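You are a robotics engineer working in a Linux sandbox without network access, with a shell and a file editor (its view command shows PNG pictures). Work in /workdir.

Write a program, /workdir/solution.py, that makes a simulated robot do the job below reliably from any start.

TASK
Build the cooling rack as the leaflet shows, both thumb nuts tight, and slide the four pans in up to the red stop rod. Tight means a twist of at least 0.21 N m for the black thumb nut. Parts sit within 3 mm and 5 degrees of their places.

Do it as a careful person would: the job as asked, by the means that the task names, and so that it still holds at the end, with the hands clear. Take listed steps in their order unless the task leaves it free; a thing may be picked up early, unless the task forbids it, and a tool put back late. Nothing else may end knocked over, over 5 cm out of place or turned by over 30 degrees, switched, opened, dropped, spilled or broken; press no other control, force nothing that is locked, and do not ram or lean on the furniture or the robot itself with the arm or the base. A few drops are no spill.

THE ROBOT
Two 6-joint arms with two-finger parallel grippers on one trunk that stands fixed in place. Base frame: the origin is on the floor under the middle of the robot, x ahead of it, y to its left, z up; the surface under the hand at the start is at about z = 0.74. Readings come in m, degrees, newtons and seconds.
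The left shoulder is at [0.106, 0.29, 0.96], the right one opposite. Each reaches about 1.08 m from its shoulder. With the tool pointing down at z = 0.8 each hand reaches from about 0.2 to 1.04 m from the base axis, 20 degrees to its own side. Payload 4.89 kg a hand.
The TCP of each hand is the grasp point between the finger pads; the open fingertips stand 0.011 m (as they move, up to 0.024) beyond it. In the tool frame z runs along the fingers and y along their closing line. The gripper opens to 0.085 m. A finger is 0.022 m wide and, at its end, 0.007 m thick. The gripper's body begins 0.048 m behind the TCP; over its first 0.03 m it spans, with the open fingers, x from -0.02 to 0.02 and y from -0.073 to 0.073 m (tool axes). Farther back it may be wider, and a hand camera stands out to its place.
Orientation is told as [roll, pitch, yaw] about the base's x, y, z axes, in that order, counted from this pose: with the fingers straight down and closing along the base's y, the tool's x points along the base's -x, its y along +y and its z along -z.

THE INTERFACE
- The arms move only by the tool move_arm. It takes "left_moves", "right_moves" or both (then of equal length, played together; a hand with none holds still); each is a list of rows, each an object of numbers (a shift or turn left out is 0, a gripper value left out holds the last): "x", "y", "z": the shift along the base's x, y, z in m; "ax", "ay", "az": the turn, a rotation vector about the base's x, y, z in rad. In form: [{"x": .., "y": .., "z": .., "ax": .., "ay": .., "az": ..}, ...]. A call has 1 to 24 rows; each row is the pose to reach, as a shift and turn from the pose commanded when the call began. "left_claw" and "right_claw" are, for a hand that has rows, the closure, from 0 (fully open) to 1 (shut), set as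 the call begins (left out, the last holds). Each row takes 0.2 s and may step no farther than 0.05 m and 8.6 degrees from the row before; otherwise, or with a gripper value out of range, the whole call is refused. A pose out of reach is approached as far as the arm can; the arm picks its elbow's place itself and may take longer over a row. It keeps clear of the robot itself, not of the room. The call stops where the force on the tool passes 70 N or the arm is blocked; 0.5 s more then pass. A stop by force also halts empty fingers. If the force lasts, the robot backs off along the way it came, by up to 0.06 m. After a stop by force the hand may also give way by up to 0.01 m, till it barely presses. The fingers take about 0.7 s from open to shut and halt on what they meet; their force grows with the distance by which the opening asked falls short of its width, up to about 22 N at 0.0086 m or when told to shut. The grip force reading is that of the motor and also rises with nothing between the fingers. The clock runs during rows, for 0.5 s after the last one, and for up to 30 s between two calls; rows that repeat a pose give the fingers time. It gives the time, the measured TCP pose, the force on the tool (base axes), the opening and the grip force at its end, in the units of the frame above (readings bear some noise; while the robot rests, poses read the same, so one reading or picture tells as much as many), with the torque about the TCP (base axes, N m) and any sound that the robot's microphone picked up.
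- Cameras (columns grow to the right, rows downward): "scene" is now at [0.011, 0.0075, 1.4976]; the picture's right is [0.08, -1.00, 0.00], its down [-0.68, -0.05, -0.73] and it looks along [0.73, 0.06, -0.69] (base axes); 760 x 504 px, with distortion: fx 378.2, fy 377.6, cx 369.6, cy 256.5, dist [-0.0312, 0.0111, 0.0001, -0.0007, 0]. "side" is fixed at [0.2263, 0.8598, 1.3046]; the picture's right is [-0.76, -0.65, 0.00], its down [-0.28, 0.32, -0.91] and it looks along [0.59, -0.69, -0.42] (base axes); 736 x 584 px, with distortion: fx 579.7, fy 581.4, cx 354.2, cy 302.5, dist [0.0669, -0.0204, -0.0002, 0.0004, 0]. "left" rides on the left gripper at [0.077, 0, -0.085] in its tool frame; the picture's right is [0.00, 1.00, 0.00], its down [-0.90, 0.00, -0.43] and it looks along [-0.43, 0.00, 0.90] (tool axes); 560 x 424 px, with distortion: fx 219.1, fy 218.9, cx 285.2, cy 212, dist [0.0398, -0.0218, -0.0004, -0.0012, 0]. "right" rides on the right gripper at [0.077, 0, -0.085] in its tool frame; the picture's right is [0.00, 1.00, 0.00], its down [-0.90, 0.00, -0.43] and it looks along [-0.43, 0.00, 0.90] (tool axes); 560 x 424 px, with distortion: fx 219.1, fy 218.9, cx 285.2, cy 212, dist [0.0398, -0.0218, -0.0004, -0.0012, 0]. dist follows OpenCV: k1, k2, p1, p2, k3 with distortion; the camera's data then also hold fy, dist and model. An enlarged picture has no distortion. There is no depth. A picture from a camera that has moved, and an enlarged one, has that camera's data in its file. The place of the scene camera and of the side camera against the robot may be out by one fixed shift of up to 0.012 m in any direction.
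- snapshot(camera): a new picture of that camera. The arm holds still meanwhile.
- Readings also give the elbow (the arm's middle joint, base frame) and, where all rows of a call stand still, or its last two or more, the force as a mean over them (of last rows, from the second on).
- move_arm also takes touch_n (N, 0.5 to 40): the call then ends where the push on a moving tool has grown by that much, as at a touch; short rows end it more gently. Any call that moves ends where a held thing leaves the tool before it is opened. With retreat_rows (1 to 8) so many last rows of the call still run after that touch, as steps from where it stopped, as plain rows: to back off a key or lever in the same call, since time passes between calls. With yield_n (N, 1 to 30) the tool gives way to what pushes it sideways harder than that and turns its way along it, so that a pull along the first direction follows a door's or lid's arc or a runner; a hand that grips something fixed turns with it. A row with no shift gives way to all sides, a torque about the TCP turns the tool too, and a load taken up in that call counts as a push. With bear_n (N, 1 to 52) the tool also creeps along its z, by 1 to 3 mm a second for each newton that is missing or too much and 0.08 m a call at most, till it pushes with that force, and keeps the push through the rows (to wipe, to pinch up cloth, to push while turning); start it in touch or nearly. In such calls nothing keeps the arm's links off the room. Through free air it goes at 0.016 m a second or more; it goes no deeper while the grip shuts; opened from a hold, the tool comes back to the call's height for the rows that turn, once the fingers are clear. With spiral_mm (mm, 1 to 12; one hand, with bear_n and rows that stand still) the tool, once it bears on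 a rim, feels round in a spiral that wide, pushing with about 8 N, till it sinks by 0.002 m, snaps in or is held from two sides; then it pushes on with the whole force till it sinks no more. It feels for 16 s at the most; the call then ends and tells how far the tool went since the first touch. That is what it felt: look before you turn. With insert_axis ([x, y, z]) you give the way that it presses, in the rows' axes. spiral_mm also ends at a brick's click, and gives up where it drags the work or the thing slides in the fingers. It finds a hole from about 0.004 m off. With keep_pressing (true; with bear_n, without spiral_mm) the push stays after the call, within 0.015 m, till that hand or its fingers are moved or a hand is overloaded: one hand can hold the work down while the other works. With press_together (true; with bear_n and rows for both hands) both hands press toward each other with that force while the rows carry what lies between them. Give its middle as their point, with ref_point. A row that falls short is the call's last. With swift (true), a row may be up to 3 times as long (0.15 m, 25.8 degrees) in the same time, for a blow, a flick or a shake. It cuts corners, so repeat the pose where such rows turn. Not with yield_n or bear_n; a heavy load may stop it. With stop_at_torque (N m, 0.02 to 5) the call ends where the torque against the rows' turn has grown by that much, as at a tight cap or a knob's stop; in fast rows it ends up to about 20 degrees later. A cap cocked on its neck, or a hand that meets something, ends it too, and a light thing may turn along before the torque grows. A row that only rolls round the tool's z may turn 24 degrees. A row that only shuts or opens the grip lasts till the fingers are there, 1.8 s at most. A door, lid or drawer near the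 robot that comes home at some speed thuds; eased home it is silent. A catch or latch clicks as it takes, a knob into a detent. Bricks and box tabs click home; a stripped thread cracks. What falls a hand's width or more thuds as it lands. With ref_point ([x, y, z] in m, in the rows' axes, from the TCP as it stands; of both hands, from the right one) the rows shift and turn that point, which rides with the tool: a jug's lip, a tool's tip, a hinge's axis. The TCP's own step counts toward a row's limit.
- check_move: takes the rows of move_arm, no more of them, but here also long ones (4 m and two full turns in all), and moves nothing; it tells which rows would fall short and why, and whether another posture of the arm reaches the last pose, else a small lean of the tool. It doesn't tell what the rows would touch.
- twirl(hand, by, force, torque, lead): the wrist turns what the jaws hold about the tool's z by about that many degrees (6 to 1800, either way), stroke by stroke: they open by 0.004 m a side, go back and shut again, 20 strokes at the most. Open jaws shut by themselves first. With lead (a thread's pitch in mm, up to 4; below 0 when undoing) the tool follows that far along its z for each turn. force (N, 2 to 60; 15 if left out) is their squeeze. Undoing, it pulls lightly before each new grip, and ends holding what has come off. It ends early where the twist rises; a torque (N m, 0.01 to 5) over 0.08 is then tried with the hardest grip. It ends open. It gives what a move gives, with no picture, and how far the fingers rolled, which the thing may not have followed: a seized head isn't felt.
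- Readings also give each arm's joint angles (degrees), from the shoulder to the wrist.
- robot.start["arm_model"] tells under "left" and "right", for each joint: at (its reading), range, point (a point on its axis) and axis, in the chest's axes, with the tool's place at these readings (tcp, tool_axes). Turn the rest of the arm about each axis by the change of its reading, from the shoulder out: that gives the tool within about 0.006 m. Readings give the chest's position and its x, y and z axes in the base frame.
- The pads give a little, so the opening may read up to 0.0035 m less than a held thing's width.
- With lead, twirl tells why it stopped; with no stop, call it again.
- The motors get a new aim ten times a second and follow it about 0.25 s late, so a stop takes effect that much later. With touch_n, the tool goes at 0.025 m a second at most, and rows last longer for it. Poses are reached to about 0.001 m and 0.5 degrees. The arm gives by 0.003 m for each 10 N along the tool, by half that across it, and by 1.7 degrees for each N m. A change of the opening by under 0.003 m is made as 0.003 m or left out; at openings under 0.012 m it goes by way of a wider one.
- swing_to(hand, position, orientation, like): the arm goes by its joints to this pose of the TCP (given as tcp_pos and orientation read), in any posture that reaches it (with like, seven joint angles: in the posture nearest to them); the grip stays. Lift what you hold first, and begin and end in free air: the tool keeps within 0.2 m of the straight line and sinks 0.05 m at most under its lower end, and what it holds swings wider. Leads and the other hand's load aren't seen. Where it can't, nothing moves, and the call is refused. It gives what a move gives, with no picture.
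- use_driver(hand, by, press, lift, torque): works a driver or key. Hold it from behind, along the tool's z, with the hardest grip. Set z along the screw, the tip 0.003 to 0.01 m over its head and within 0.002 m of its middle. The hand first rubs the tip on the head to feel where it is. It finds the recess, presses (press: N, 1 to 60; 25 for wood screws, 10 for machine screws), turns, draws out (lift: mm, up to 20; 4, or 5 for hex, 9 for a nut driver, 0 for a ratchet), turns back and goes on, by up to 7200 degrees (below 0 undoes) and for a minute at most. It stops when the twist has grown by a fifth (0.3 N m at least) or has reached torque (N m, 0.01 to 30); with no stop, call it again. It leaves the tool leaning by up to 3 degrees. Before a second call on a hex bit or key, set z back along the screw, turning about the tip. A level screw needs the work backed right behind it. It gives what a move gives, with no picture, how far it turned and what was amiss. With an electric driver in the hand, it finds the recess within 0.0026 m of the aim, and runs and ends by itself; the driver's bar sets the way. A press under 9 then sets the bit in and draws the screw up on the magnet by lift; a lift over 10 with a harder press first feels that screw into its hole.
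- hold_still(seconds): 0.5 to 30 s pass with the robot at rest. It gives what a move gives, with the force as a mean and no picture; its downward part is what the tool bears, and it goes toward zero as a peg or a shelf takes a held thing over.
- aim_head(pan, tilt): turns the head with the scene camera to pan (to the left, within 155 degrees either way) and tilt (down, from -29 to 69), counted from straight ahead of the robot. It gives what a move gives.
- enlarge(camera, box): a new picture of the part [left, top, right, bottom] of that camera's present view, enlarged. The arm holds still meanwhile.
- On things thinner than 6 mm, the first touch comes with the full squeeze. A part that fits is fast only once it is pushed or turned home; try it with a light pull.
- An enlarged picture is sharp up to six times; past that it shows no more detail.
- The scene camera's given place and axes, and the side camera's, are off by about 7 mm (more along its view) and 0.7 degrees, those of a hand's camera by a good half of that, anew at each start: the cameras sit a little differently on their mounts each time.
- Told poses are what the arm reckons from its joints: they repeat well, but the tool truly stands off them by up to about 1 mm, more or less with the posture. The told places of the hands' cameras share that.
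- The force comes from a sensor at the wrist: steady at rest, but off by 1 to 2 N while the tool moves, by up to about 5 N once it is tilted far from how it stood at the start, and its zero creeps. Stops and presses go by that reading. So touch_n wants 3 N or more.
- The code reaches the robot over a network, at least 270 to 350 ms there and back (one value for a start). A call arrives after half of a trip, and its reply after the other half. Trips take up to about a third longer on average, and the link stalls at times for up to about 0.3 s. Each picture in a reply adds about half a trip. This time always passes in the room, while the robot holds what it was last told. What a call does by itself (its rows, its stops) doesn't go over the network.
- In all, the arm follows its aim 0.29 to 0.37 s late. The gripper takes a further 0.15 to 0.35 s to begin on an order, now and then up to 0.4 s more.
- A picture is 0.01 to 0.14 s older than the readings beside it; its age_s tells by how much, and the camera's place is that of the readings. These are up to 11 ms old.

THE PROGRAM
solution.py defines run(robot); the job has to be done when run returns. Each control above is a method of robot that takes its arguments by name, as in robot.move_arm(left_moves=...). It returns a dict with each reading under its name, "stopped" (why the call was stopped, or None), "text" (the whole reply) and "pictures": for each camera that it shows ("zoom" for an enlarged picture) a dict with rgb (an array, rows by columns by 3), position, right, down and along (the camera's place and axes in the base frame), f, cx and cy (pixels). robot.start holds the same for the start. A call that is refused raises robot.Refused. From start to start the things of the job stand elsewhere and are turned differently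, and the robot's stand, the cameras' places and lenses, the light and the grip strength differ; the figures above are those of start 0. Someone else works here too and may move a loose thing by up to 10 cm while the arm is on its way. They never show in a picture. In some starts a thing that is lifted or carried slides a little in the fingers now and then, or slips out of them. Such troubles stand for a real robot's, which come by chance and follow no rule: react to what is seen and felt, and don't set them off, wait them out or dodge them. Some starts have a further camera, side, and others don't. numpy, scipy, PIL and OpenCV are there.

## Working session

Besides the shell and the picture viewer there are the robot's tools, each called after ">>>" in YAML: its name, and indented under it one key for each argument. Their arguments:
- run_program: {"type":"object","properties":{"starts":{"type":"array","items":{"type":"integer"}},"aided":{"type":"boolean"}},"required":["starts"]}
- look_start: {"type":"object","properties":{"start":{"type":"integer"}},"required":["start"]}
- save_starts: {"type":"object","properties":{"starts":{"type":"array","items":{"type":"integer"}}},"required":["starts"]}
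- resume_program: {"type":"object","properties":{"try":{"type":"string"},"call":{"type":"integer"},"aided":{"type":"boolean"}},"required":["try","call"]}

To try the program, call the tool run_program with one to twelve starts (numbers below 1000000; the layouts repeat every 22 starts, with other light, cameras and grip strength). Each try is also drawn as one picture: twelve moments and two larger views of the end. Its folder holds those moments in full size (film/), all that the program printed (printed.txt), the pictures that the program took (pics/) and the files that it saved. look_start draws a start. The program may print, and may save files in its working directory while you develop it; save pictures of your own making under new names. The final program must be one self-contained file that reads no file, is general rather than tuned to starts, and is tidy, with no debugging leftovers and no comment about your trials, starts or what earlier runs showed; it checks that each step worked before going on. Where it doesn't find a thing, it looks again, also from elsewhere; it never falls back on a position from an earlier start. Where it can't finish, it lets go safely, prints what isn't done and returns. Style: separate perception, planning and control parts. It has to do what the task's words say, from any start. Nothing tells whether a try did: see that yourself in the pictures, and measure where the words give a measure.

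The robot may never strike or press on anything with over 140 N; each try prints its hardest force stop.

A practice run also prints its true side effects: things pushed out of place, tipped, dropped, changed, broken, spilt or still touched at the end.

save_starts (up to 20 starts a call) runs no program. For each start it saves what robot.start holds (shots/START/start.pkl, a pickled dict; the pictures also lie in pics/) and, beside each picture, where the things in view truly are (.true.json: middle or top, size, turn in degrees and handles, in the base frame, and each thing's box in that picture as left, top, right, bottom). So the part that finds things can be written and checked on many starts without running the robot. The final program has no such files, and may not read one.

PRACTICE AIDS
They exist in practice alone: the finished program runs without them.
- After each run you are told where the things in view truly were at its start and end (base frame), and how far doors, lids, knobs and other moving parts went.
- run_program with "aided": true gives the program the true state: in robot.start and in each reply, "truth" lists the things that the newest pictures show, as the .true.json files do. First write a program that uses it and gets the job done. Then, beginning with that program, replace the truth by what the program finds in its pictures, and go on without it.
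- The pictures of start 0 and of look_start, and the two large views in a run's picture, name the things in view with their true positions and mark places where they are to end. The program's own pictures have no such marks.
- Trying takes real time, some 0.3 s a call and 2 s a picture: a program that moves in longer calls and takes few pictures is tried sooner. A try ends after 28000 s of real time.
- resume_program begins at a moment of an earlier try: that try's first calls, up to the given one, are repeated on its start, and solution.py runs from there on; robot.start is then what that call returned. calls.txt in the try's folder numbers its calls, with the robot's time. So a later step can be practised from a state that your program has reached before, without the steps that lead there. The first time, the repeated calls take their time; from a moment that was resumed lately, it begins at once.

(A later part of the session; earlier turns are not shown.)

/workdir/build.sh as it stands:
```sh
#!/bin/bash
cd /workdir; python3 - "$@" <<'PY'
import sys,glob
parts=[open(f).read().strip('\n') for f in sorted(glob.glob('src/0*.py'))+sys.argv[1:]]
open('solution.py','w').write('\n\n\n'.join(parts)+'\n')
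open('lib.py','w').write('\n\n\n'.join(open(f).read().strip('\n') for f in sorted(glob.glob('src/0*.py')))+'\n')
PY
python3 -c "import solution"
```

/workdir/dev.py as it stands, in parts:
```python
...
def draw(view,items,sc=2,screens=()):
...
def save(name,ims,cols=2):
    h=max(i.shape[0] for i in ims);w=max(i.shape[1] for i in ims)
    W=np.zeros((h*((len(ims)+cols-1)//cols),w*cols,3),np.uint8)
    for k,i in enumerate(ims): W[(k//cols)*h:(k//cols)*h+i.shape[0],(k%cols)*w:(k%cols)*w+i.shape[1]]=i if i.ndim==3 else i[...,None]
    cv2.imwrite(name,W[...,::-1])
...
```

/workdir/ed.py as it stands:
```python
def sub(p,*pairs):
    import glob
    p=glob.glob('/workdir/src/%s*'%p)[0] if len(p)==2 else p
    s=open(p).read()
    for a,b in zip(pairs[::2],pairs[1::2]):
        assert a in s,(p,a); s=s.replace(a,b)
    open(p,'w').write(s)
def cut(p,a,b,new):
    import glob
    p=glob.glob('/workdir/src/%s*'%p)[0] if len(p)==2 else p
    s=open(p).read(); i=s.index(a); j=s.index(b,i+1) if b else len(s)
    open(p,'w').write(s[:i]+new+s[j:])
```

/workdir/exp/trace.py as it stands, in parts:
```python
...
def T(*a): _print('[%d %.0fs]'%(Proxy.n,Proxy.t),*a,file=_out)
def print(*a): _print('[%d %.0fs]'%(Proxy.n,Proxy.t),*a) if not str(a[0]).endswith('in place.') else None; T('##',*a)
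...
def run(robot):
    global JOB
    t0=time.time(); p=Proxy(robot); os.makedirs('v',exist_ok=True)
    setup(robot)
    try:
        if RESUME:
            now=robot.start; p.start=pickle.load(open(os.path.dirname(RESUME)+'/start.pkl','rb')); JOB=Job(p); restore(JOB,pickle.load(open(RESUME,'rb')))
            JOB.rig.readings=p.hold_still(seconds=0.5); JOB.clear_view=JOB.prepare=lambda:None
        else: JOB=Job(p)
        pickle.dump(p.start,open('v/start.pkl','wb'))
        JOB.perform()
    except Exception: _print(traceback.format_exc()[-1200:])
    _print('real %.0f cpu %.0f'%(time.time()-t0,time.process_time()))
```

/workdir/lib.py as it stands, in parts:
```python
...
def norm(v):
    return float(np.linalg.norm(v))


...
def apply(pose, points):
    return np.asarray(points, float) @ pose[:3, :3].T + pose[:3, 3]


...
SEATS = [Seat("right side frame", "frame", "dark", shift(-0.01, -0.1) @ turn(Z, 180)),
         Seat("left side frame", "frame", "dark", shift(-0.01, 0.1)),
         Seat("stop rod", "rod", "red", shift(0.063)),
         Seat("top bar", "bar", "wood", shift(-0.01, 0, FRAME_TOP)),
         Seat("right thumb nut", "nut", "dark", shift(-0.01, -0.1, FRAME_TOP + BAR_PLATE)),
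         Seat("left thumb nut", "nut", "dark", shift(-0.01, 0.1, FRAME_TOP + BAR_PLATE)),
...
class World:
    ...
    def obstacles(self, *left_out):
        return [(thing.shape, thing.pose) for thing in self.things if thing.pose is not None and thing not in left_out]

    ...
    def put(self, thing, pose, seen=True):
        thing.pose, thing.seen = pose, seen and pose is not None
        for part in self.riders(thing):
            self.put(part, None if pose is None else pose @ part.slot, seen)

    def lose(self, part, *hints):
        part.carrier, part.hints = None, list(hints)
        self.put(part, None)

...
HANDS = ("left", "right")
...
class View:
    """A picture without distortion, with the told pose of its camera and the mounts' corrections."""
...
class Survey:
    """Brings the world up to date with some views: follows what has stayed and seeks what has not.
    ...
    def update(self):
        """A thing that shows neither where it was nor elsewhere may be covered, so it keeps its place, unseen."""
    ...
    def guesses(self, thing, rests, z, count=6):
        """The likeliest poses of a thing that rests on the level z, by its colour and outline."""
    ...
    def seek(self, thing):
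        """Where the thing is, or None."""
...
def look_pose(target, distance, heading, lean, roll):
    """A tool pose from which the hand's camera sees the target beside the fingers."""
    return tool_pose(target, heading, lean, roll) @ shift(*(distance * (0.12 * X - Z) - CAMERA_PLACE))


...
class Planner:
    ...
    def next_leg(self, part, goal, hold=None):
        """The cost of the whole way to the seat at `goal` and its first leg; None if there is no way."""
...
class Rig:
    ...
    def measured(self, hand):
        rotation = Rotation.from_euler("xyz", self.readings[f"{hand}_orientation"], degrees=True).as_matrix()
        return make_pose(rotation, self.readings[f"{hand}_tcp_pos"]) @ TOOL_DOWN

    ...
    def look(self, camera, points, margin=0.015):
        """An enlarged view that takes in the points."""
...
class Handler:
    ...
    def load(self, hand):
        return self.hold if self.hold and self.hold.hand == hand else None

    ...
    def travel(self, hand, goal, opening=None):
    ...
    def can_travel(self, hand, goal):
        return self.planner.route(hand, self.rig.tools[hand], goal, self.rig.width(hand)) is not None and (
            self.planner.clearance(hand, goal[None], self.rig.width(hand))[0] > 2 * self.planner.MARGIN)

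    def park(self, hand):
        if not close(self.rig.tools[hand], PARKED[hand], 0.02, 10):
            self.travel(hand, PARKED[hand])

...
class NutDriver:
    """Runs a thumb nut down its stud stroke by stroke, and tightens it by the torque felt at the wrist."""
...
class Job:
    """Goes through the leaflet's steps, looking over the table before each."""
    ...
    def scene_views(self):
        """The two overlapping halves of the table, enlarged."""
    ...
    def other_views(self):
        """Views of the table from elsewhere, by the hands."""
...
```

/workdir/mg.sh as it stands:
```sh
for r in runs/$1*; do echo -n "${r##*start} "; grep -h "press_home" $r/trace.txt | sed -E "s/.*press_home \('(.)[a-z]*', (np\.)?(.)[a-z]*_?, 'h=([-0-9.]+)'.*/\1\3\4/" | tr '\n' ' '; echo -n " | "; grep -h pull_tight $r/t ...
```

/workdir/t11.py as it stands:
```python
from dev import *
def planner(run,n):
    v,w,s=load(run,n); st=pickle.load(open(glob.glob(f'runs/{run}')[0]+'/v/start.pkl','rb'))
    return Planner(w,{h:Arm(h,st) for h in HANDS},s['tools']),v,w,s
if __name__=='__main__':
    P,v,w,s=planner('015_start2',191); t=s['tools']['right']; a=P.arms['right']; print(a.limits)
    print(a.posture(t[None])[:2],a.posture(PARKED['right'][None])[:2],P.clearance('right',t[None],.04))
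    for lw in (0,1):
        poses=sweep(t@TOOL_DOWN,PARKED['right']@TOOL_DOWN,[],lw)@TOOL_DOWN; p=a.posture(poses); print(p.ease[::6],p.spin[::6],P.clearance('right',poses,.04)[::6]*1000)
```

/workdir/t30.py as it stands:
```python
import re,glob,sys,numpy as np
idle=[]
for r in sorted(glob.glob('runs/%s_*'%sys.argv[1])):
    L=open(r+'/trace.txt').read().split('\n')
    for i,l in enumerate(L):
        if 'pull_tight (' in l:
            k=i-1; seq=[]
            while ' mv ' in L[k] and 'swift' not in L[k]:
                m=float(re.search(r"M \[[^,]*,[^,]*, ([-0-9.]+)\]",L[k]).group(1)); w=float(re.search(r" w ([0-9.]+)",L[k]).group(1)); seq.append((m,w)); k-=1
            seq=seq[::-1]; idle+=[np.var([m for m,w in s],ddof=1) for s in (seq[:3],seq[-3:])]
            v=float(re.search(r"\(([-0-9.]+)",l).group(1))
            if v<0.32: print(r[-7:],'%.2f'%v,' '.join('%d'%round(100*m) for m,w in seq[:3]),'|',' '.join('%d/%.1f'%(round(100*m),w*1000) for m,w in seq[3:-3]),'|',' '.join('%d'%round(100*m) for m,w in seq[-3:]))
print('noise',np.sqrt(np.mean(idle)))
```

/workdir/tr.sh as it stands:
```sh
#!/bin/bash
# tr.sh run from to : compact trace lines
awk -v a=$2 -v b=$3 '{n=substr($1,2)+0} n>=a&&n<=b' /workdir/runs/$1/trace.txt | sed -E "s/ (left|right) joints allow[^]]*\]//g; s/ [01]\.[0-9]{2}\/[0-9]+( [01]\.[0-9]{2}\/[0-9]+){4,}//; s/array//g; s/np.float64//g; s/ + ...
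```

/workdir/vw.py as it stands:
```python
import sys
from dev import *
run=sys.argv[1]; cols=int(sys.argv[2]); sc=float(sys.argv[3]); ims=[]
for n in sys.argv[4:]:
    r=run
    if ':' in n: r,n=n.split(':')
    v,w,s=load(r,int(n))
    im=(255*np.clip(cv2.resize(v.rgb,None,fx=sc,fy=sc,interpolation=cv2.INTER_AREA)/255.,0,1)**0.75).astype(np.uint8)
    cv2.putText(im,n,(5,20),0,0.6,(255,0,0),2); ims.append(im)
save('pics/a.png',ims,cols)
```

>>> run_program:
  starts: [79,87,90,91,92,93,94,95,96,97,98,99]

```text
start 79: the program ran to its end; ended at 960 s after 409 calls; force stops 0; side effects: none; picture: runs/026_start79/film.png
truly, at the start (base frame, m): side frame middle [0.798, 0.435, 0.857], turned -89.0 degrees; side frame middle [0.799, 0.375, 0.857], turned -89.0 degrees; red stop rod middle [0.678, 0.403, 0.838], turned 1.0 degrees; wooden top bar middle [0.743, -0.432, 0.754], turned 8.0 degrees; black bun pan middle [0.676, -0.252, 0.75], turned -85.0 degrees; silver bun pan middle [0.89, -0.287, 0.75], turned -91.0 degrees; black bun pan middle [0.933, 0.202, 0.75], turned -84.0 degrees; silver bun pan middle [0.685, 0.107, 0.75], turned -76.0 degrees; black thumb nut middle [0.768, -0.555, 0.747], turned 92.0 degrees; black thumb nut middle [0.842, -0.541, 0.747], turned -1.0 degrees; wooden frame holder middle [0.763, 0.405, 0.751], turned -89.0 degrees
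truly, at the end (base frame, m): side frame middle [0.86, 0.044, 0.855], turned -91.0 degrees; side frame middle [0.86, -0.144, 0.855], turned 90.0 degrees; red stop rod middle [0.933, -0.051, 0.836], turned -44.0 degrees; wooden top bar middle [0.86, -0.05, 0.959], turned 91.0 degrees; black bun pan middle [0.861, -0.05, 0.8], turned -90.0 degrees; silver bun pan middle [0.861, -0.049, 0.914], turned -90.0 degrees; black bun pan middle [0.861, -0.049, 0.876], turned -90.0 degrees; silver bun pan middle [0.862, -0.05, 0.838], turned -90.0 degrees; black thumb nut middle [0.86, 0.05, 0.96], turned 122.0 degrees; black thumb nut middle [0.86, -0.15, 0.96], turned 12.0 degrees
[192 459s] The right thumb nut is tight at 0.34 N m.
[303 711s] The left thumb nut is tight at 0.34 N m.
[350 824s] Trying again: the pan slipped out of the fingers.
[363 850s] Trying again: the pan slipped out of the fingers.
[409 959s] The rack is built and the four pans are in.
real 1240 cpu 61

start 87: the program ran to its end; ended at 1055 s after 462 calls; force stops 0; side effects: none; picture: runs/026_start87/film.png
truly, at the start (base frame, m): side frame middle [0.932, 0.46, 0.857], turned -91.0 degrees; side frame middle [0.931, 0.4, 0.857], turned -91.0 degrees; red stop rod middle [0.811, 0.434, 0.838], turned -1.0 degrees; wooden top bar middle [0.895, -0.51, 0.754], turned -177.0 degrees; black bun pan middle [0.729, -0.305, 0.75], turned 9.0 degrees; silver bun pan middle [0.94, -0.344, 0.75], turned 101.0 degrees; black bun pan middle [0.966, 0.194, 0.75], turned -10.0 degrees; silver bun pan middle [0.69, 0.096, 0.75], turned -94.0 degrees; black thumb nut middle [0.916, -0.598, 0.747], turned 25.0 degrees; black thumb nut middle [0.829, -0.592, 0.747], turned -163.0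 degrees; blue rack base middle [0.87, -0.05, 0.75], turned -90.0 degrees
truly, at the end (base frame, m): side frame middle [0.86, 0.044, 0.855], turned -90.0 degrees; side frame middle [0.86, -0.144, 0.855], turned 90.0 degrees; red stop rod middle [0.933, -0.05, 0.836], turned -10.0 degrees; wooden top bar middle [0.86, -0.05, 0.959], turned -90.0 degrees; black bun pan middle [0.861, -0.051, 0.8], turned 90.0 degrees; silver bun pan middle [0.861, -0.051, 0.914], turned 90.0 degrees; black bun pan middle [0.861, -0.05, 0.876], turned -90.0 degrees; silver bun pan middle [0.861, -0.051, 0.838], turned -90.0 degrees; black thumb nut middle [0.86, 0.05, 0.96], turned 72.0 degrees; black thumb nut middle [0.86, -0.15, 0.96], turned -153.0 degrees
[186 455s] The right thumb nut is tight at 0.38 N m.
[195 477s] Trying again: the fingers did not close on the nut alone.
[351 797s] The left thumb nut is tight at 0.27 N m.
[398 908s] Trying again: the pan slipped out of the fingers.
[440 1006s] Trying again: the pan slipped out of the fingers.
[462 1054s] The rack is built and the four pans are in.
real 1355 cpu 65

start 90: the program ran to its end; ended at 893 s after 370 calls; force stops 0; side effects: none; picture: runs/026_start90/film.png
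truly, at the start (base frame, m): side frame middle [0.902, 0.512, 0.857], turned -65.0 degrees; side frame middle [0.928, 0.458, 0.857], turned -65.0 degrees; red stop rod middle [0.806, 0.435, 0.838], turned 25.0 degrees; wooden top bar middle [0.912, -0.475, 0.754], turned -12.0 degrees; black bun pan middle [0.695, -0.211, 0.75], turned 97.0 degrees; silver bun pan middle [0.912, -0.247, 0.75], turned -168.0 degrees; black bun pan middle [0.996, 0.236, 0.75], turned 175.0 degrees; silver bun pan middle [0.729, 0.247, 0.75], turned -76.0 degrees; black thumb nut middle [0.903, -0.555, 0.747], turned 148.0 degrees; black thumb nut middle [0.656, -0.416, 0.747], turned -179.0 degrees
truly, at the end (base frame, m): side frame middle [0.86, 0.094, 0.855], turned -90.0 degrees; side frame middle [0.86, -0.094, 0.855], turned 90.0 degrees; red stop rod middle [0.933, 0.0, 0.836], turned 13.0 degrees; wooden top bar middle [0.86, 0.0, 0.959], turned 90.0 degrees; black bun pan middle [0.861, 0.001, 0.8], turned 90.0 degrees; silver bun pan middle [0.861, 0.001, 0.914], turned 90.0 degrees; black bun pan middle [0.861, 0.0, 0.876], turned -90.0 degrees; silver bun pan middle [0.861, 0.0, 0.838], turned -90.0 degrees; black thumb nut middle [0.861, 0.1, 0.96], turned 172.0 degrees; black thumb nut middle [0.86, -0.1, 0.96], turned -157.0 degrees
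[188 467s] The right thumb nut is tight at 0.36 N m.
[278 668s] The left thumb nut is tight at 0.33 N m.
[317 767s] Trying again: the pan no longer lies as it was seen.
[370 892s] The rack is built and the four pans are in.
real 1157 cpu 60

start 91: the program ran to its end; ended at 812 s after 341 calls; force stops 0; side effects: none; picture: runs/026_start91/film.png
truly, at the start (base frame, m): side frame middle [0.927, 0.473, 0.857], turned -94.0 degrees; side frame middle [0.923, 0.413, 0.857], turned -94.0 degrees; red stop rod middle [0.805, 0.451, 0.838], turned -4.0 degrees; wooden top bar middle [0.774, -0.315, 0.754], turned 90.0 degrees; black bun pan middle [0.681, -0.183, 0.75], turned -90.0 degrees; silver bun pan middle [0.901, -0.248, 0.75], turned -103.0 degrees; black bun pan middle [0.906, 0.243, 0.75], turned -97.0 degrees; silver bun pan middle [0.711, 0.261, 0.75], turned -107.0 degrees; black thumb nut middle [0.65, -0.333, 0.747], turned 126.0 degrees; black thumb nut middle [0.718, -0.466, 0.747], turned 75.0 degrees; blue rack base middle [0.87, 0.0, 0.75], turned -90.0 degrees
truly, at the end (base frame, m): side frame middle [0.86, 0.094, 0.855], turned -90.0 degrees; side frame middle [0.86, -0.094, 0.855], turned 90.0 degrees; red stop rod middle [0.933, 0.0, 0.836], turned -14.0 degrees; wooden top bar middle [0.861, -0.001, 0.959], turned -90.0 degrees; black bun pan middle [0.861, 0.0, 0.8], turned -90.0 degrees; silver bun pan middle [0.862, 0.0, 0.838], turned -90.0 degrees; black bun pan middle [0.861, 0.001, 0.876], turned -90.0 degrees; silver bun pan middle [0.861, 0.0, 0.914], turned -90.0 degrees; black thumb nut middle [0.86, -0.1, 0.96], turned 126.0 degrees; black thumb nut middle [0.86, 0.1, 0.96], turned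 103.0 degrees
[183 441s] The right thumb nut is tight at 0.34 N m.
[258 614s] The left thumb nut is tight at 0.35 N m.
[319 762s] Trying again: the fingers did not close on the pan alone.
[341 811s] The rack is built and the four pans are in.
real 1044 cpu 58

start 92: the program ran to its end; ended at 956 s after 392 calls; force stops 0; side effects: none; picture: runs/026_start92/film.png
truly, at the start (base frame, m): side frame middle [0.927, 0.402, 0.857], turned -100.0 degrees; side frame middle [0.917, 0.343, 0.857], turned -100.0 degrees; red stop rod middle [0.804, 0.394, 0.838], turned -10.0 degrees; wooden top bar middle [0.718, -0.653, 0.754], turned -165.0 degrees; black bun pan middle [0.701, -0.399, 0.75], turned -97.0 degrees; silver bun pan middle [0.908, -0.414, 0.75], turned -27.0 degrees; black bun pan middle [0.933, 0.163, 0.75], turned -100.0 degrees; silver bun pan middle [0.69, 0.124, 0.75], turned -93.0 degrees; black thumb nut middle [0.724, -0.565, 0.747], turned 63.0 degrees; black thumb nut middle [0.919, -0.639, 0.747], turned 135.0 degrees; blue rack base middle [0.87, -0.1, 0.75], turned -90.0 degrees
truly, at the end (base frame, m): side frame middle [0.86, -0.006, 0.855], turned -90.0 degrees; side frame middle [0.86, -0.194, 0.855], turned 90.0 degrees; red stop rod middle [0.933, -0.1, 0.837], turned -13.0 degrees; wooden top bar middle [0.859, -0.099, 0.959], turned -90.0 degrees; black bun pan middle [0.862, -0.102, 0.876], turned -90.0 degrees; silver bun pan middle [0.861, -0.1, 0.914], turned -90.0 degrees; black bun pan middle [0.861, -0.1, 0.8], turned -90.0 degrees; silver bun pan middle [0.862, -0.101, 0.838], turned -90.0 degrees; black thumb nut middle [0.86, -0.2, 0.96], turned 76.0 degrees; black thumb nut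 middle [0.86, 0.0, 0.96], turned 171.0 degrees
[184 457s] The right thumb nut is tight at 0.36 N m.
[301 735s] The left thumb nut is tight at 0.29 N m.
[392 954s] The rack is built and the four pans are in.
real 1251 cpu 59

start 93: the program ran to its end; ended at 979 s after 414 calls; force stops 0; side effects: none; picture: runs/026_start93/film.png
truly, at the start (base frame, m): side frame middle [0.942, 0.426, 0.857], turned -87.0 degrees; side frame middle [0.946, 0.366, 0.857], turned -87.0 degrees; red stop rod middle [0.824, 0.391, 0.838], turned 3.0 degrees; wooden top bar middle [0.735, -0.437, 0.754], turned -177.0 degrees; black bun pan middle [0.687, -0.304, 0.75], turned -90.0 degrees; silver bun pan middle [0.896, -0.326, 0.75], turned -2.0 degrees; black bun pan middle [1.024, 0.185, 0.75], turned 163.0 degrees; silver bun pan middle [0.704, 0.192, 0.75], turned -99.0 degrees; black thumb nut middle [0.953, -0.468, 0.747], turned -159.0 degrees; black thumb nut middle [0.712, -0.515, 0.747], turned -26.0 degrees
truly, at the end (base frame, m): side frame middle [0.86, 0.044, 0.855], turned -90.0 degrees; side frame middle [0.86, -0.144, 0.855], turned 90.0 degrees; red stop rod middle [0.933, -0.05, 0.837], turned 6.0 degrees; wooden top bar middle [0.86, -0.05, 0.959], turned -90.0 degrees; black bun pan middle [0.86, -0.05, 0.8], turned -90.0 degrees; silver bun pan middle [0.861, -0.049, 0.914], turned -90.0 degrees; black bun pan middle [0.861, -0.05, 0.876], turned 90.0 degrees; silver bun pan middle [0.862, -0.051, 0.838], turned -90.0 degrees; black thumb nut middle [0.86, -0.15, 0.96], turned -145.0 degrees; black thumb nut middle [0.86, 0.05, 0.96], turned 4.0 degrees
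[185 449s] The right thumb nut is tight at 0.34 N m.
[290 697s] The left thumb nut is tight at 0.34 N m.
[303 725s] Trying again: the pan slipped out of the fingers.
[393 933s] Trying again: the pan slipped out of the fingers.
[414 978s] The rack is built and the four pans are in.
real 1267 cpu 64

start 94: the program ran to its end; ended at 944 s after 374 calls; force stops 0; side effects: none; picture: runs/026_start94/film.png
truly, at the start (base frame, m): side frame middle [0.878, 0.516, 0.857], turned -93.0 degrees; side frame middle [0.875, 0.456, 0.857], turned -93.0 degrees; red stop rod middle [0.756, 0.493, 0.838], turned -3.0 degrees; wooden top bar middle [0.796, -0.362, 0.754], turned -176.0 degrees; black bun pan middle [0.706, -0.198, 0.75], turned 88.0 degrees; silver bun pan middle [0.879, -0.192, 0.75], turned -88.0 degrees; black bun pan middle [0.939, 0.335, 0.75], turned 176.0 degrees; silver bun pan middle [0.701, 0.303, 0.75], turned -96.0 degrees; black thumb nut middle [0.86, -0.438, 0.747], turned 170.0 degrees; black thumb nut middle [0.69, -0.449, 0.747], turned -49.0 degrees
truly, at the end (base frame, m): side frame middle [0.86, 0.144, 0.855], turned -90.0 degrees; side frame middle [0.86, -0.044, 0.855], turned 90.0 degrees; red stop rod middle [0.933, 0.05, 0.836], turned -29.0 degrees; wooden top bar middle [0.86, 0.049, 0.959], turned -90.0 degrees; black bun pan middle [0.861, 0.05, 0.8], turned 90.0 degrees; silver bun pan middle [0.862, 0.049, 0.838], turned -90.0 degrees; black bun pan middle [0.861, 0.05, 0.876], turned -90.0 degrees; silver bun pan middle [0.86, 0.05, 0.914], turned 90.0 degrees; black thumb nut middle [0.86, -0.05, 0.96], turned -176.0 degrees; black thumb nut middle [0.86, 0.15, 0.96], turned 7.0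 degrees
[218 557s] The right thumb nut is tight at 0.33 N m.
[294 740s] The left thumb nut is tight at 0.34 N m.
[374 943s] The rack is built and the four pans are in.
real 1250 cpu 56

start 95: the program ran to its end; ended at 972 s after 397 calls; force stops 0; side effects: none; picture: runs/026_start95/film.png
truly, at the start (base frame, m): side frame middle [0.853, 0.429, 0.857], turned -87.0 degrees; side frame middle [0.857, 0.369, 0.857], turned -87.0 degrees; red stop rod middle [0.735, 0.394, 0.838], turned 3.0 degrees; wooden top bar middle [0.879, -0.46, 0.754], turned -173.0 degrees; black bun pan middle [0.697, -0.254, 0.75], turned -94.0 degrees; silver bun pan middle [0.92, -0.304, 0.75], turned -82.0 degrees; black bun pan middle [1.015, 0.214, 0.75], turned -18.0 degrees; silver bun pan middle [0.688, 0.147, 0.75], turned -78.0 degrees; black thumb nut middle [0.942, -0.553, 0.747], turned 123.0 degrees; black thumb nut middle [0.745, -0.544, 0.747], turned 80.0 degrees; wooden frame holder middle [0.82, 0.399, 0.751], turned -87.0 degrees
truly, at the end (base frame, m): side frame middle [0.86, 0.044, 0.855], turned -90.0 degrees; side frame middle [0.86, -0.144, 0.855], turned 90.0 degrees; red stop rod middle [0.933, -0.05, 0.836], turned -14.0 degrees; wooden top bar middle [0.86, -0.05, 0.959], turned -90.0 degrees; black bun pan middle [0.861, -0.051, 0.8], turned -90.0 degrees; silver bun pan middle [0.861, -0.051, 0.914], turned -90.0 degrees; black bun pan middle [0.861, -0.05, 0.876], turned -90.0 degrees; silver bun pan middle [0.861, -0.05, 0.838], turned -90.0 degrees; black thumb nut middle [0.86, -0.15, 0.96], turned 137.0 degrees; black thumb nut middle [0.86, 0.05, 0.96], turned 118.0 degrees
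[41 107s] Trying again: the frame slipped out of the fingers.
[205 514s] The right thumb nut is tight at 0.31 N m.
[313 773s] The left thumb nut is tight at 0.29 N m.
[397 971s] The rack is built and the four pans are in.
real 1271 cpu 81

start 96: the program ran to its end; ended at 877 s after 359 calls; force stops 0; side effects: none; picture: runs/026_start96/film.png
truly, at the start (base frame, m): side frame middle [0.833, 0.399, 0.857], turned -90.0 degrees; side frame middle [0.834, 0.339, 0.857], turned -90.0 degrees; red stop rod middle [0.714, 0.369, 0.838], turned 0.0 degrees; wooden top bar middle [0.733, -0.464, 0.754], turned 171.0 degrees; black bun pan middle [0.708, -0.292, 0.75], turned -93.0 degrees; silver bun pan middle [0.869, -0.297, 0.75], turned -83.0 degrees; black bun pan middle [0.905, 0.203, 0.75], turned -88.0 degrees; silver bun pan middle [0.7, 0.199, 0.75], turned -89.0 degrees; black thumb nut middle [0.908, -0.459, 0.747], turned -71.0 degrees; black thumb nut middle [0.742, -0.574, 0.747], turned 19.0 degrees; wooden frame holder middle [0.799, 0.37, 0.751], turned -90.0 degrees
truly, at the end (base frame, m): side frame middle [0.86, 0.044, 0.855], turned -90.0 degrees; side frame middle [0.86, -0.144, 0.855], turned 90.0 degrees; red stop rod middle [0.933, -0.05, 0.836], turned -29.0 degrees; wooden top bar middle [0.859, -0.05, 0.959], turned -90.0 degrees; black bun pan middle [0.861, -0.05, 0.8], turned -90.0 degrees; silver bun pan middle [0.861, -0.05, 0.914], turned -90.0 degrees; black bun pan middle [0.86, -0.05, 0.876], turned -90.0 degrees; silver bun pan middle [0.862, -0.05, 0.838], turned -90.0 degrees; black thumb nut middle [0.86, -0.15, 0.96], turned -60.0 degrees; black thumb nut middle [0.86, 0.05, 0.96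], turned 62.0 degrees
[184 450s] The right thumb nut is tight at 0.34 N m.
[287 700s] The left thumb nut is tight at 0.34 N m.
[359 876s] The rack is built and the four pans are in.
real 1184 cpu 56

start 97: the program ran to its end; ended at 1277 s after 584 calls; force stops 0; side effects: none; picture: runs/026_start97/film.png
truly, at the start (base frame, m): side frame middle [0.906, 0.371, 0.857], turned -109.0 degrees; side frame middle [0.886, 0.314, 0.857], turned -109.0 degrees; red stop rod middle [0.783, 0.382, 0.838], turned -19.0 degrees; wooden top bar middle [0.781, -0.622, 0.754], turned -176.0 degrees; black bun pan middle [0.727, -0.295, 0.75], turned -91.0 degrees; silver bun pan middle [0.915, -0.342, 0.75], turned -11.0 degrees; black bun pan middle [0.98, 0.166, 0.75], turned -7.0 degrees; silver bun pan middle [0.748, 0.125, 0.75], turned -88.0 degrees; black thumb nut middle [0.852, -0.549, 0.747], turned -120.0 degrees; black thumb nut middle [0.933, -0.496, 0.747], turned -3.0 degrees
truly, at the end (base frame, m): side frame middle [0.91, -0.006, 0.855], turned -90.0 degrees; side frame middle [0.91, -0.194, 0.855], turned 90.0 degrees; red stop rod middle [0.983, -0.1, 0.836], turned -44.0 degrees; wooden top bar middle [0.91, -0.1, 0.959], turned -90.0 degrees; black bun pan middle [0.911, -0.099, 0.8], turned -90.0 degrees; silver bun pan middle [0.911, -0.099, 0.838], turned -90.0 degrees; black bun pan middle [0.912, -0.1, 0.876], turned -90.0 degrees; silver bun pan middle [0.911, -0.1, 0.914], turned -90.0 degrees; black thumb nut middle [0.91, 0.0, 0.96], turned -97.0 degrees; black thumb nut middle [0.91, -0.2, 0.96], turned -2.0 degrees
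[216 543s] The right thumb nut is tight at 0.34 N m.
[477 1020s] The left thumb nut is tight at 0.32 N m.
[563 1227s] Trying again: the pan slipped out of the fingers.
[584 1275s] The rack is built and the four pans are in.
real 1650 cpu 59

start 98: the program ran to its end; ended at 904 s after 370 calls; force stops 0; side effects: none; picture: runs/026_start98/film.png
truly, at the start (base frame, m): side frame middle [0.91, 0.42, 0.857], turned -108.0 degrees; side frame middle [0.892, 0.363, 0.857], turned -108.0 degrees; red stop rod middle [0.787, 0.429, 0.838], turned -18.0 degrees; wooden top bar middle [0.867, -0.445, 0.754], turned -10.0 degrees; black bun pan middle [0.702, -0.269, 0.75], turned -90.0 degrees; silver bun pan middle [0.891, -0.288, 0.75], turned 167.0 degrees; black bun pan middle [0.958, 0.202, 0.75], turned -94.0 degrees; silver bun pan middle [0.766, 0.194, 0.75], turned 177.0 degrees; black thumb nut middle [0.668, -0.479, 0.747], turned -118.0 degrees; black thumb nut middle [0.859, -0.525, 0.747], turned -61.0 degrees
truly, at the end (base frame, m): side frame middle [0.86, 0.044, 0.855], turned -90.0 degrees; side frame middle [0.86, -0.144, 0.855], turned 90.0 degrees; red stop rod middle [0.933, -0.05, 0.836], turned -29.0 degrees; wooden top bar middle [0.859, -0.049, 0.959], turned 90.0 degrees; black bun pan middle [0.861, -0.05, 0.8], turned -90.0 degrees; silver bun pan middle [0.861, -0.05, 0.838], turned 90.0 degrees; black bun pan middle [0.861, -0.05, 0.876], turned -90.0 degrees; silver bun pan middle [0.862, -0.05, 0.914], turned -90.0 degrees; black thumb nut middle [0.86, 0.05, 0.96], turned -78.0 degrees; black thumb nut middle [0.86, -0.15, 0.96], turned -48.0 degrees
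[191 460s] The right thumb nut is tight at 0.32 N m.
[297 722s] The left thumb nut is tight at 0.35 N m.
[370 903s] The rack is built and the four pans are in.
real 1200 cpu 55

start 99: the program ran to its end; ended at 850 s after 348 calls; force stops 0; side effects: none; picture: runs/026_start99/film.png
truly, at the start (base frame, m): side frame middle [0.9, 0.517, 0.857], turned -77.0 degrees; side frame middle [0.913, 0.459, 0.857], turned -77.0 degrees; red stop rod middle [0.789, 0.463, 0.838], turned 13.0 degrees; wooden top bar middle [0.825, -0.385, 0.754], turned -5.0 degrees; black bun pan middle [0.691, -0.188, 0.75], turned 87.0 degrees; silver bun pan middle [0.895, -0.244, 0.75], turned -87.0 degrees; black bun pan middle [0.95, 0.276, 0.75], turned -59.0 degrees; silver bun pan middle [0.739, 0.288, 0.75], turned -88.0 degrees; black thumb nut middle [0.864, -0.444, 0.747], turned -179.0 degrees; black thumb nut middle [0.885, -0.497, 0.747], turned -24.0 degrees; wooden frame holder middle [0.872, 0.481, 0.751], turned -77.0 degrees
truly, at the end (base frame, m): side frame middle [0.86, 0.094, 0.855], turned -90.0 degrees; side frame middle [0.86, -0.094, 0.855], turned 90.0 degrees; red stop rod middle [0.933, 0.0, 0.836], turned 4.0 degrees; wooden top bar middle [0.86, -0.001, 0.959], turned 90.0 degrees; black bun pan middle [0.861, 0.0, 0.8], turned 90.0 degrees; silver bun pan middle [0.861, 0.0, 0.838], turned -90.0 degrees; black bun pan middle [0.861, 0.0, 0.876], turned -90.0 degrees; silver bun pan middle [0.862, 0.0, 0.914], turned -90.0 degrees; black thumb nut middle [0.86, -0.1, 0.96], turned -115.0 degrees; black thumb nut middle [0.86, 0.1, 0.96], turned 1.0 degrees
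[199 486s] The right thumb nut is tight at 0.36 N m.
[276 667s] The left thumb nut is tight at 0.36 N m.
[348 848s] The rack is built and the four pans are in.
real 1117 cpu 62
```

```bash
cd /workdir; bash mg.sh 026 | grep -E "^(87|94|97|99)"; python t30.py 026 | grep -E "start(97|87)" | sed -E 's#/2([0-9])\.([0-9])#/\1\2#g' | cut -c1-230
```

```text
87 fT-0.6 fT-0.4 rT-0.9 bT0.2 nT6.7 nT6.9  | 0.37@2181 0.05@1607 0.05@2044 0.27@2186 
94 fT-1.4 fT-0.3 rT-0.7 bT-0.8 nT6.4 nT6.4  | 0.32@2275 0.34@2180 
97 fT-0.3 fT-1.1 rT-0.5 bT-0.5 nT6.9 nT6.5  | 0.33@2257 0.04@1618 0.02@1765 0.05@1870 0.07@2025 0.20@2134 0.31@2158 
99 fT-1.1 fF19.2 fT-0.4 rT-0.9 bT-0.5 nF11.9 nT6.5 nT6.2  | 0.35@2190 0.36@2188 
start87 0.06 5 4 3 | 4/77 8/77 15/77 10/77 8/77 8/77 11/77 8/77 9/77 8/77 11/77 9/77 7/77 7/77 9/77 6/77 11/77 9/77 10/77 10/77 8/77 2/77 5/77 8/77 9/77 | 7 6 7
start87 0.05 8 7 6 | 6/81 6/81 14/81 10/81 10/81 8/81 12/81 9/81 | 7 7 7
start87 0.27 5 6 6 | 5/81 17/81 21/81 20/81 32/81 33/81 33/81 37/81 28/77 25/77 21/74 | 10 9 9
start97 0.04 4 5 3 | 5/77 6/77 3/77 6/77 4/77 7/77 9/77 10/77 | 5 4 4
start97 0.03 2 4 2 | 4/81 6/81 13/81 9/81 7/81 7/81 8/81 10/81 11/81 12/81 12/81 11/81 11/81 5/81 15/81 15/81 15/81 17/81 18/81 15/81 16/81 14/81 22/81 18/81 22/81 | 17 17 15
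start97 0.06 0 -3 -1 | -1/73 4/73 5/73 12/73 6/73 5/73 5/73 8/73 10/73 9/73 9/73 9/73 10/73 13/73 14/73 12/73 13/73 15/73 15/73 17/73 16/73 21/73 17/73 16/73 21/73 | 14 13 14
start97 0.07 2 5 3 | 2/73 7/73 8/73 9/73 12/73 11/73 10/73 11/73 7/73 11/73 9/73 9/69 11/69 12/61 15/61 13/61 14/61 17/61 10/61 18/61 18/61 18/61 18/61 20/61 21/61 | 14 14 15
start97 0.20 0 -2 0 | 1/61 3/61 6/61 9/61 15/61 7/61 7/61 11/61 15/61 19/61 18/61 18/61 18/61 23/61 30/61 30/61 31/61 38/61 | 13 12 13
start97 0.32 4 3 6 | 3/73 -8/69 1/61 32/61 39/61 41/61 | 8 10 8
```

```bash
cd /workdir && ./tr.sh 026_start79 108 116 '=====|survey' 220; cat > exp/res.py <<'E'
RESUME='/workdir/runs/026_start79/v/s110.pkl'
_restore=restore
def restore(j,s):
    _restore(j,s); vs=[]
    for n in (113,114):
        d=pickle.load(open(os.path.dirname(RESUME)+'/%d.pkl'%n,'rb')); p=dict(d['picture']); p['rgb']=cv2.imdecode(p['rgb'],1); vs.append(View('scene',p,j.rig.mounts))
    j.earlier_views=vs
    nut=min((p for p in j.world.parts if p.kind=='nut'),key=lambda p:norm(p.middle-(.842,-.541,.747)))
    j.chosen['right thumb nut']=nut; j.world.lose(nut)
    del SEATS[5:]
    NutDriver.tighten=lambda s:0.0
E
ls runs/026_start79/v | grep '^s1'
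```

```text
[112 286s] ===== right thumb nut
[115 291s] survey le[1114 -394 872] ba[870 -50 750] ho[763 404 750] nu[ 842 -541 747] nu[ 768 -555 747] pa[ 676 -252 750] pa[685 106 750] pa[933 201 750] pa[ 890 -287 750]
s112.pkl
s192.pkl
```

```bash
cd /workdir && sed -i 's/s110/s112/; s/(113,114)/(114,115)/' exp/res.py && cat > exp/res2.py <<'E'
def build(j):
    spot=np.array([.842,-.26,.757]); T('scene'); j.scene_views(); j.rig.look('scene',[spot],0.05)
    for h,lean in ((0,0),(0,15),(0,30),(60,20),(-60,20)):
        lo=look_pose(spot,0.22,h,lean,0)
        if j.handler.can_travel('right',lo):
            j.handler.travel('right',lo); j.rig.look('right',[spot],0.05); T('view',h,lean)
    j.handler.park('right')
    for v in j.other_views(): T('other',v.camera); j.rig.look(v.camera,[spot],0.05)
Job.build=build
E
./build.sh exp/trace.py exp/res.py exp/res2.py
```

```text
(no output)
```

>>> resume_program:
  try: "runs/025_start79"
  call: 125

```text
start 79: the program ran to its end; ended at 377 s after 47 calls; force stops 0; side effects: none; picture: runs/027_start79/film.png
truly, at the start (base frame, m): side frame middle [0.798, 0.435, 0.857], turned -89.0 degrees; side frame middle [0.799, 0.375, 0.857], turned -89.0 degrees; red stop rod middle [0.678, 0.403, 0.838], turned 1.0 degrees; wooden top bar middle [0.743, -0.432, 0.754], turned 8.0 degrees; black bun pan middle [0.676, -0.252, 0.75], turned -85.0 degrees; silver bun pan middle [0.89, -0.287, 0.75], turned -91.0 degrees; black bun pan middle [0.933, 0.202, 0.75], turned -84.0 degrees; silver bun pan middle [0.685, 0.107, 0.75], turned -76.0 degrees; black thumb nut middle [0.768, -0.555, 0.747], turned 92.0 degrees; black thumb nut middle [0.842, -0.541, 0.747], turned -1.0 degrees; wooden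 frame holder middle [0.763, 0.405, 0.751], turned -89.0 degrees
truly, at the end (base frame, m): side frame middle [0.86, 0.044, 0.855], turned -90.0 degrees; side frame middle [0.86, -0.144, 0.855], turned 90.0 degrees; red stop rod middle [0.933, -0.05, 0.836], turned -44.0 degrees; wooden top bar middle [0.86, -0.05, 0.959], turned 90.0 degrees; black bun pan middle [0.676, -0.252, 0.75], turned -85.0 degrees; silver bun pan middle [0.89, -0.287, 0.75], turned -91.0 degrees; black bun pan middle [0.933, 0.202, 0.75], turned -84.0 degrees; silver bun pan middle [0.685, 0.107, 0.75], turned -76.0 degrees; black thumb nut middle [0.768, -0.555, 0.747], turned 92.0 degrees; black thumb nut middle [0.842, -0.26, 0.757], turned 69.0 degrees
[159 376s] The rack is built and the four pans are in.
real 57 cpu 2
```

```bash
cd /workdir; grep -E "scene|view|other" runs/027_start79/trace.txt | tr '\n' ' '; ls runs/027_start79/v | sort -n | tr '\n' ' '; python vw.py 027_start79 4 0.55 $(ls runs/027_start79/v | grep -v s | sort -n | sed -n '3,6p' | sed 's/.pkl//')
```

```text
[113 310s] scene [118 316s] view 0 30 [120 321s] view 60 20 [123 330s] other left [126 333s] other left [129 336s] other left [132 339s] other left [135 342s] other left [138 346s] other left [142 355s] other right [145 358s] other right [148 362s] other right [151 365s] other right [154 368s] other right [157 372s] other right start.pkl 114.pkl 115.pkl 116.pkl 118.pkl 120.pkl 123.pkl 124.pkl 126.pkl 127.pkl 129.pkl 130.pkl 132.pkl 133.pkl 135.pkl 136.pkl 138.pkl 139.pkl 142.pkl 143.pkl 145.pkl 146.pkl 148.pkl 149.pkl 151.pkl 152.pkl 154.pkl 155.pkl 157.pkl 158.pkl 
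```

View /workdir/pics/a.png

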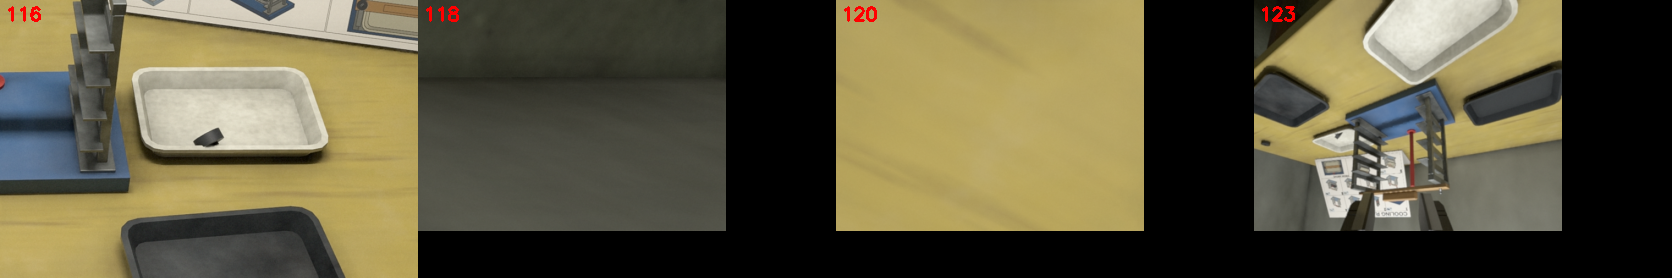

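```bash
cd /workdir && python3 - <<'E'
from ed import *
sub('exp/trace.py',"JOB.clear_view=JOB.prepare=lambda:None","JOB.clear_view=JOB.prepare=lambda:None; JOB.rig.tools.update({h:JOB.rig.measured(h) for h in HANDS})")
E
./build.sh exp/trace.py exp/res.py exp/res2.py
```

```text
(no output)
```

>>> resume_program:
  try: "runs/025_start79"
  call: 125

```text
start 79: the program ran to its end; ended at 378 s after 47 calls; force stops 0; side effects: none; picture: runs/028_start79/film.png
truly, at the start (base frame, m): side frame middle [0.798, 0.435, 0.857], turned -89.0 degrees; side frame middle [0.799, 0.375, 0.857], turned -89.0 degrees; red stop rod middle [0.678, 0.403, 0.838], turned 1.0 degrees; wooden top bar middle [0.743, -0.432, 0.754], turned 8.0 degrees; black bun pan middle [0.676, -0.252, 0.75], turned -85.0 degrees; silver bun pan middle [0.89, -0.287, 0.75], turned -91.0 degrees; black bun pan middle [0.933, 0.202, 0.75], turned -84.0 degrees; silver bun pan middle [0.685, 0.107, 0.75], turned -76.0 degrees; black thumb nut middle [0.768, -0.555, 0.747], turned 92.0 degrees; black thumb nut middle [0.842, -0.541, 0.747], turned -1.0 degrees; wooden frame holder middle [0.763, 0.405, 0.751], turned -89.0 degrees
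truly, at the end (base frame, m): side frame middle [0.86, 0.044, 0.855], turned -90.0 degrees; side frame middle [0.86, -0.144, 0.855], turned 90.0 degrees; red stop rod middle [0.933, -0.05, 0.836], turned -44.0 degrees; wooden top bar middle [0.86, -0.05, 0.959], turned 90.0 degrees; black bun pan middle [0.676, -0.252, 0.75], turned -85.0 degrees; silver bun pan middle [0.89, -0.287, 0.75], turned -91.0 degrees; black bun pan middle [0.933, 0.202, 0.75], turned -84.0 degrees; silver bun pan middle [0.685, 0.107, 0.75], turned -76.0 degrees; black thumb nut middle [0.768, -0.555, 0.747], turned 92.0 degrees; black thumb nut middle [0.842, -0.26, 0.757], turned 69.0 degrees
[159 378s] The rack is built and the four pans are in.
real 54 cpu 1
```

```bash
cd /workdir; grep -E "scene|view|other" runs/028_start79/trace.txt | tr '\n' ' '; python vw.py 028_start79 4 0.6 118 120 143 146 149 152 155 158
```

```text
[113 310s] scene [118 316s] view 0 30 [120 319s] view 60 20 [123 329s] other left [126 333s] other left [129 337s] other left [132 341s] other left [135 343s] other left [138 347s] other left [142 355s] other right [145 359s] other right [148 361s] other right [151 364s] other right [154 368s] other right [157 373s] other right 
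```

View /workdir/pics/a.png

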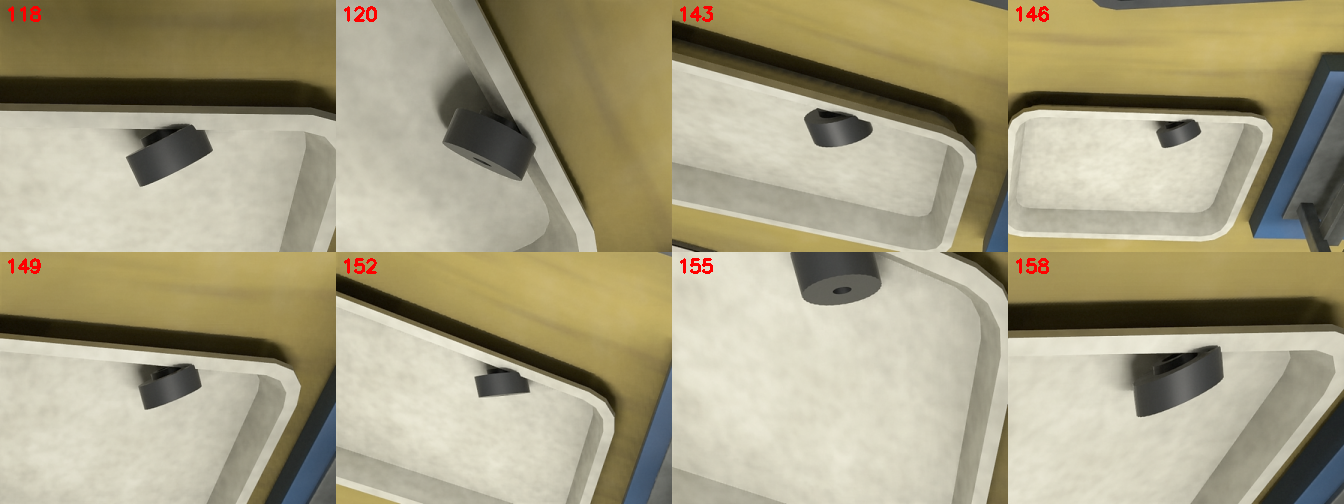

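```bash
cd /workdir && cat > t31.py <<'E'
from dev import *
from t11 import planner
import sys
R='028_start79'
P,v,w,s=planner(R,114)
vs=[load(R,n)[0] for n in (114,115)]; early=[load('026_start79',n)[0] for n in (114,115)]
nut=[p for p in w.parts if p.kind=='nut' and p.pose is None][0]
_ff=Survey.fit_fallen
def ff(self,view,part,guesses,*a):
    t=time.time(); r=_ff(self,view,part,guesses,*a)
    print('  group',len(guesses),(apply(guesses[0],part.shape.middle)*1000).astype(int),'-> merit %.2f'%r[0],(apply(r[1],part.shape.middle)*1000).astype(int),'axis',r[1][:3,2],'%.0fs'%(time.time()-t)); ims.append(draw(view,[(part.shape,r[1])],1,w.obstacles(part))); return r
Survey.fit_fallen=ff; ims=[]
for n in (116,118,120,158):
    z=load(R,n)[0]; print(n)
    pose=Survey(w,vs,False,early,lambda pts:z).seek(nut)
    if pose is not None and len(sys.argv)>1:
        w.put(nut,pose); t=time.time(); r=P.next_leg(nut,w.base.pose@SEATS[4].pose); print('   plan',r and (round(r[0],1),r[1].pick.index,r[1].put.station.kind),'%.0fs'%(time.time()-t)); w.lose(nut)
save('pics/a.png',[cv2.resize(i,None,fx=.7,fy=.7,interpolation=cv2.INTER_AREA) for i in ims[:4]],4)
E
python t31.py plan
```

```text
116
  group 20 [1094 -176  747] -> merit 0.00 [1075 -176  760] axis [0.17 0.98 0.  ] 1s
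  group 20 [1073   59  754] -> merit 0.00 [1070   56  754] axis [ 0.17 -0.98  0.  ] 0s
  group 20 [ 840 -259  754] -> merit 0.47 [ 839 -261  754] axis [-0.22 -0.98  0.  ] 2s
  group 7 [982  56 754] -> merit 0.00 [985  53 754] axis [-0.5   0.87  0.  ] 0s
  group 2 [1010 -150  754] -> merit 0.00 [1007 -150  754] axis [0.17 0.98 0.  ] 0s
118
  group 20 [1094 -176  747] -> merit 0.00 [1075 -179  758] axis [0.17 0.98 0.  ] 1s
  group 20 [1073   59  754] -> merit 0.00 [1070   56  754] axis [ 0.17 -0.98  0.  ] 0s
  group 20 [ 840 -259  754] -> merit 0.80 [ 841 -260  759] axis [0.73 0.44 0.53] 3s
   plan (np.float64(16.8), 4, 'seat') 0s
120
  group 20 [1094 -176  747] -> merit 0.00 [1072 -184  762] axis [0.17 0.98 0.  ] 1s
  group 20 [1073   59  754] -> merit 0.00 [1070   56  754] axis [ 0.17 -0.98  0.  ] 0s
  group 20 [ 840 -259  754] -> merit 0.73 [ 843 -259  756] axis [-0.74 -0.51 -0.44] 3s
   plan None 9s
158
  group 20 [1094 -176  747] -> merit 0.00 [1072 -184  762] axis [0.17 0.98 0.  ] 1s
  group 20 [1073   59  754] -> merit 0.00 [1070   56  754] axis [ 0.17 -0.98  0.  ] 0s
  group 20 [ 840 -259  754] -> merit 0.73 [ 841 -261  757] axis [0.73 0.44 0.52] 3s
   plan None 9s
```

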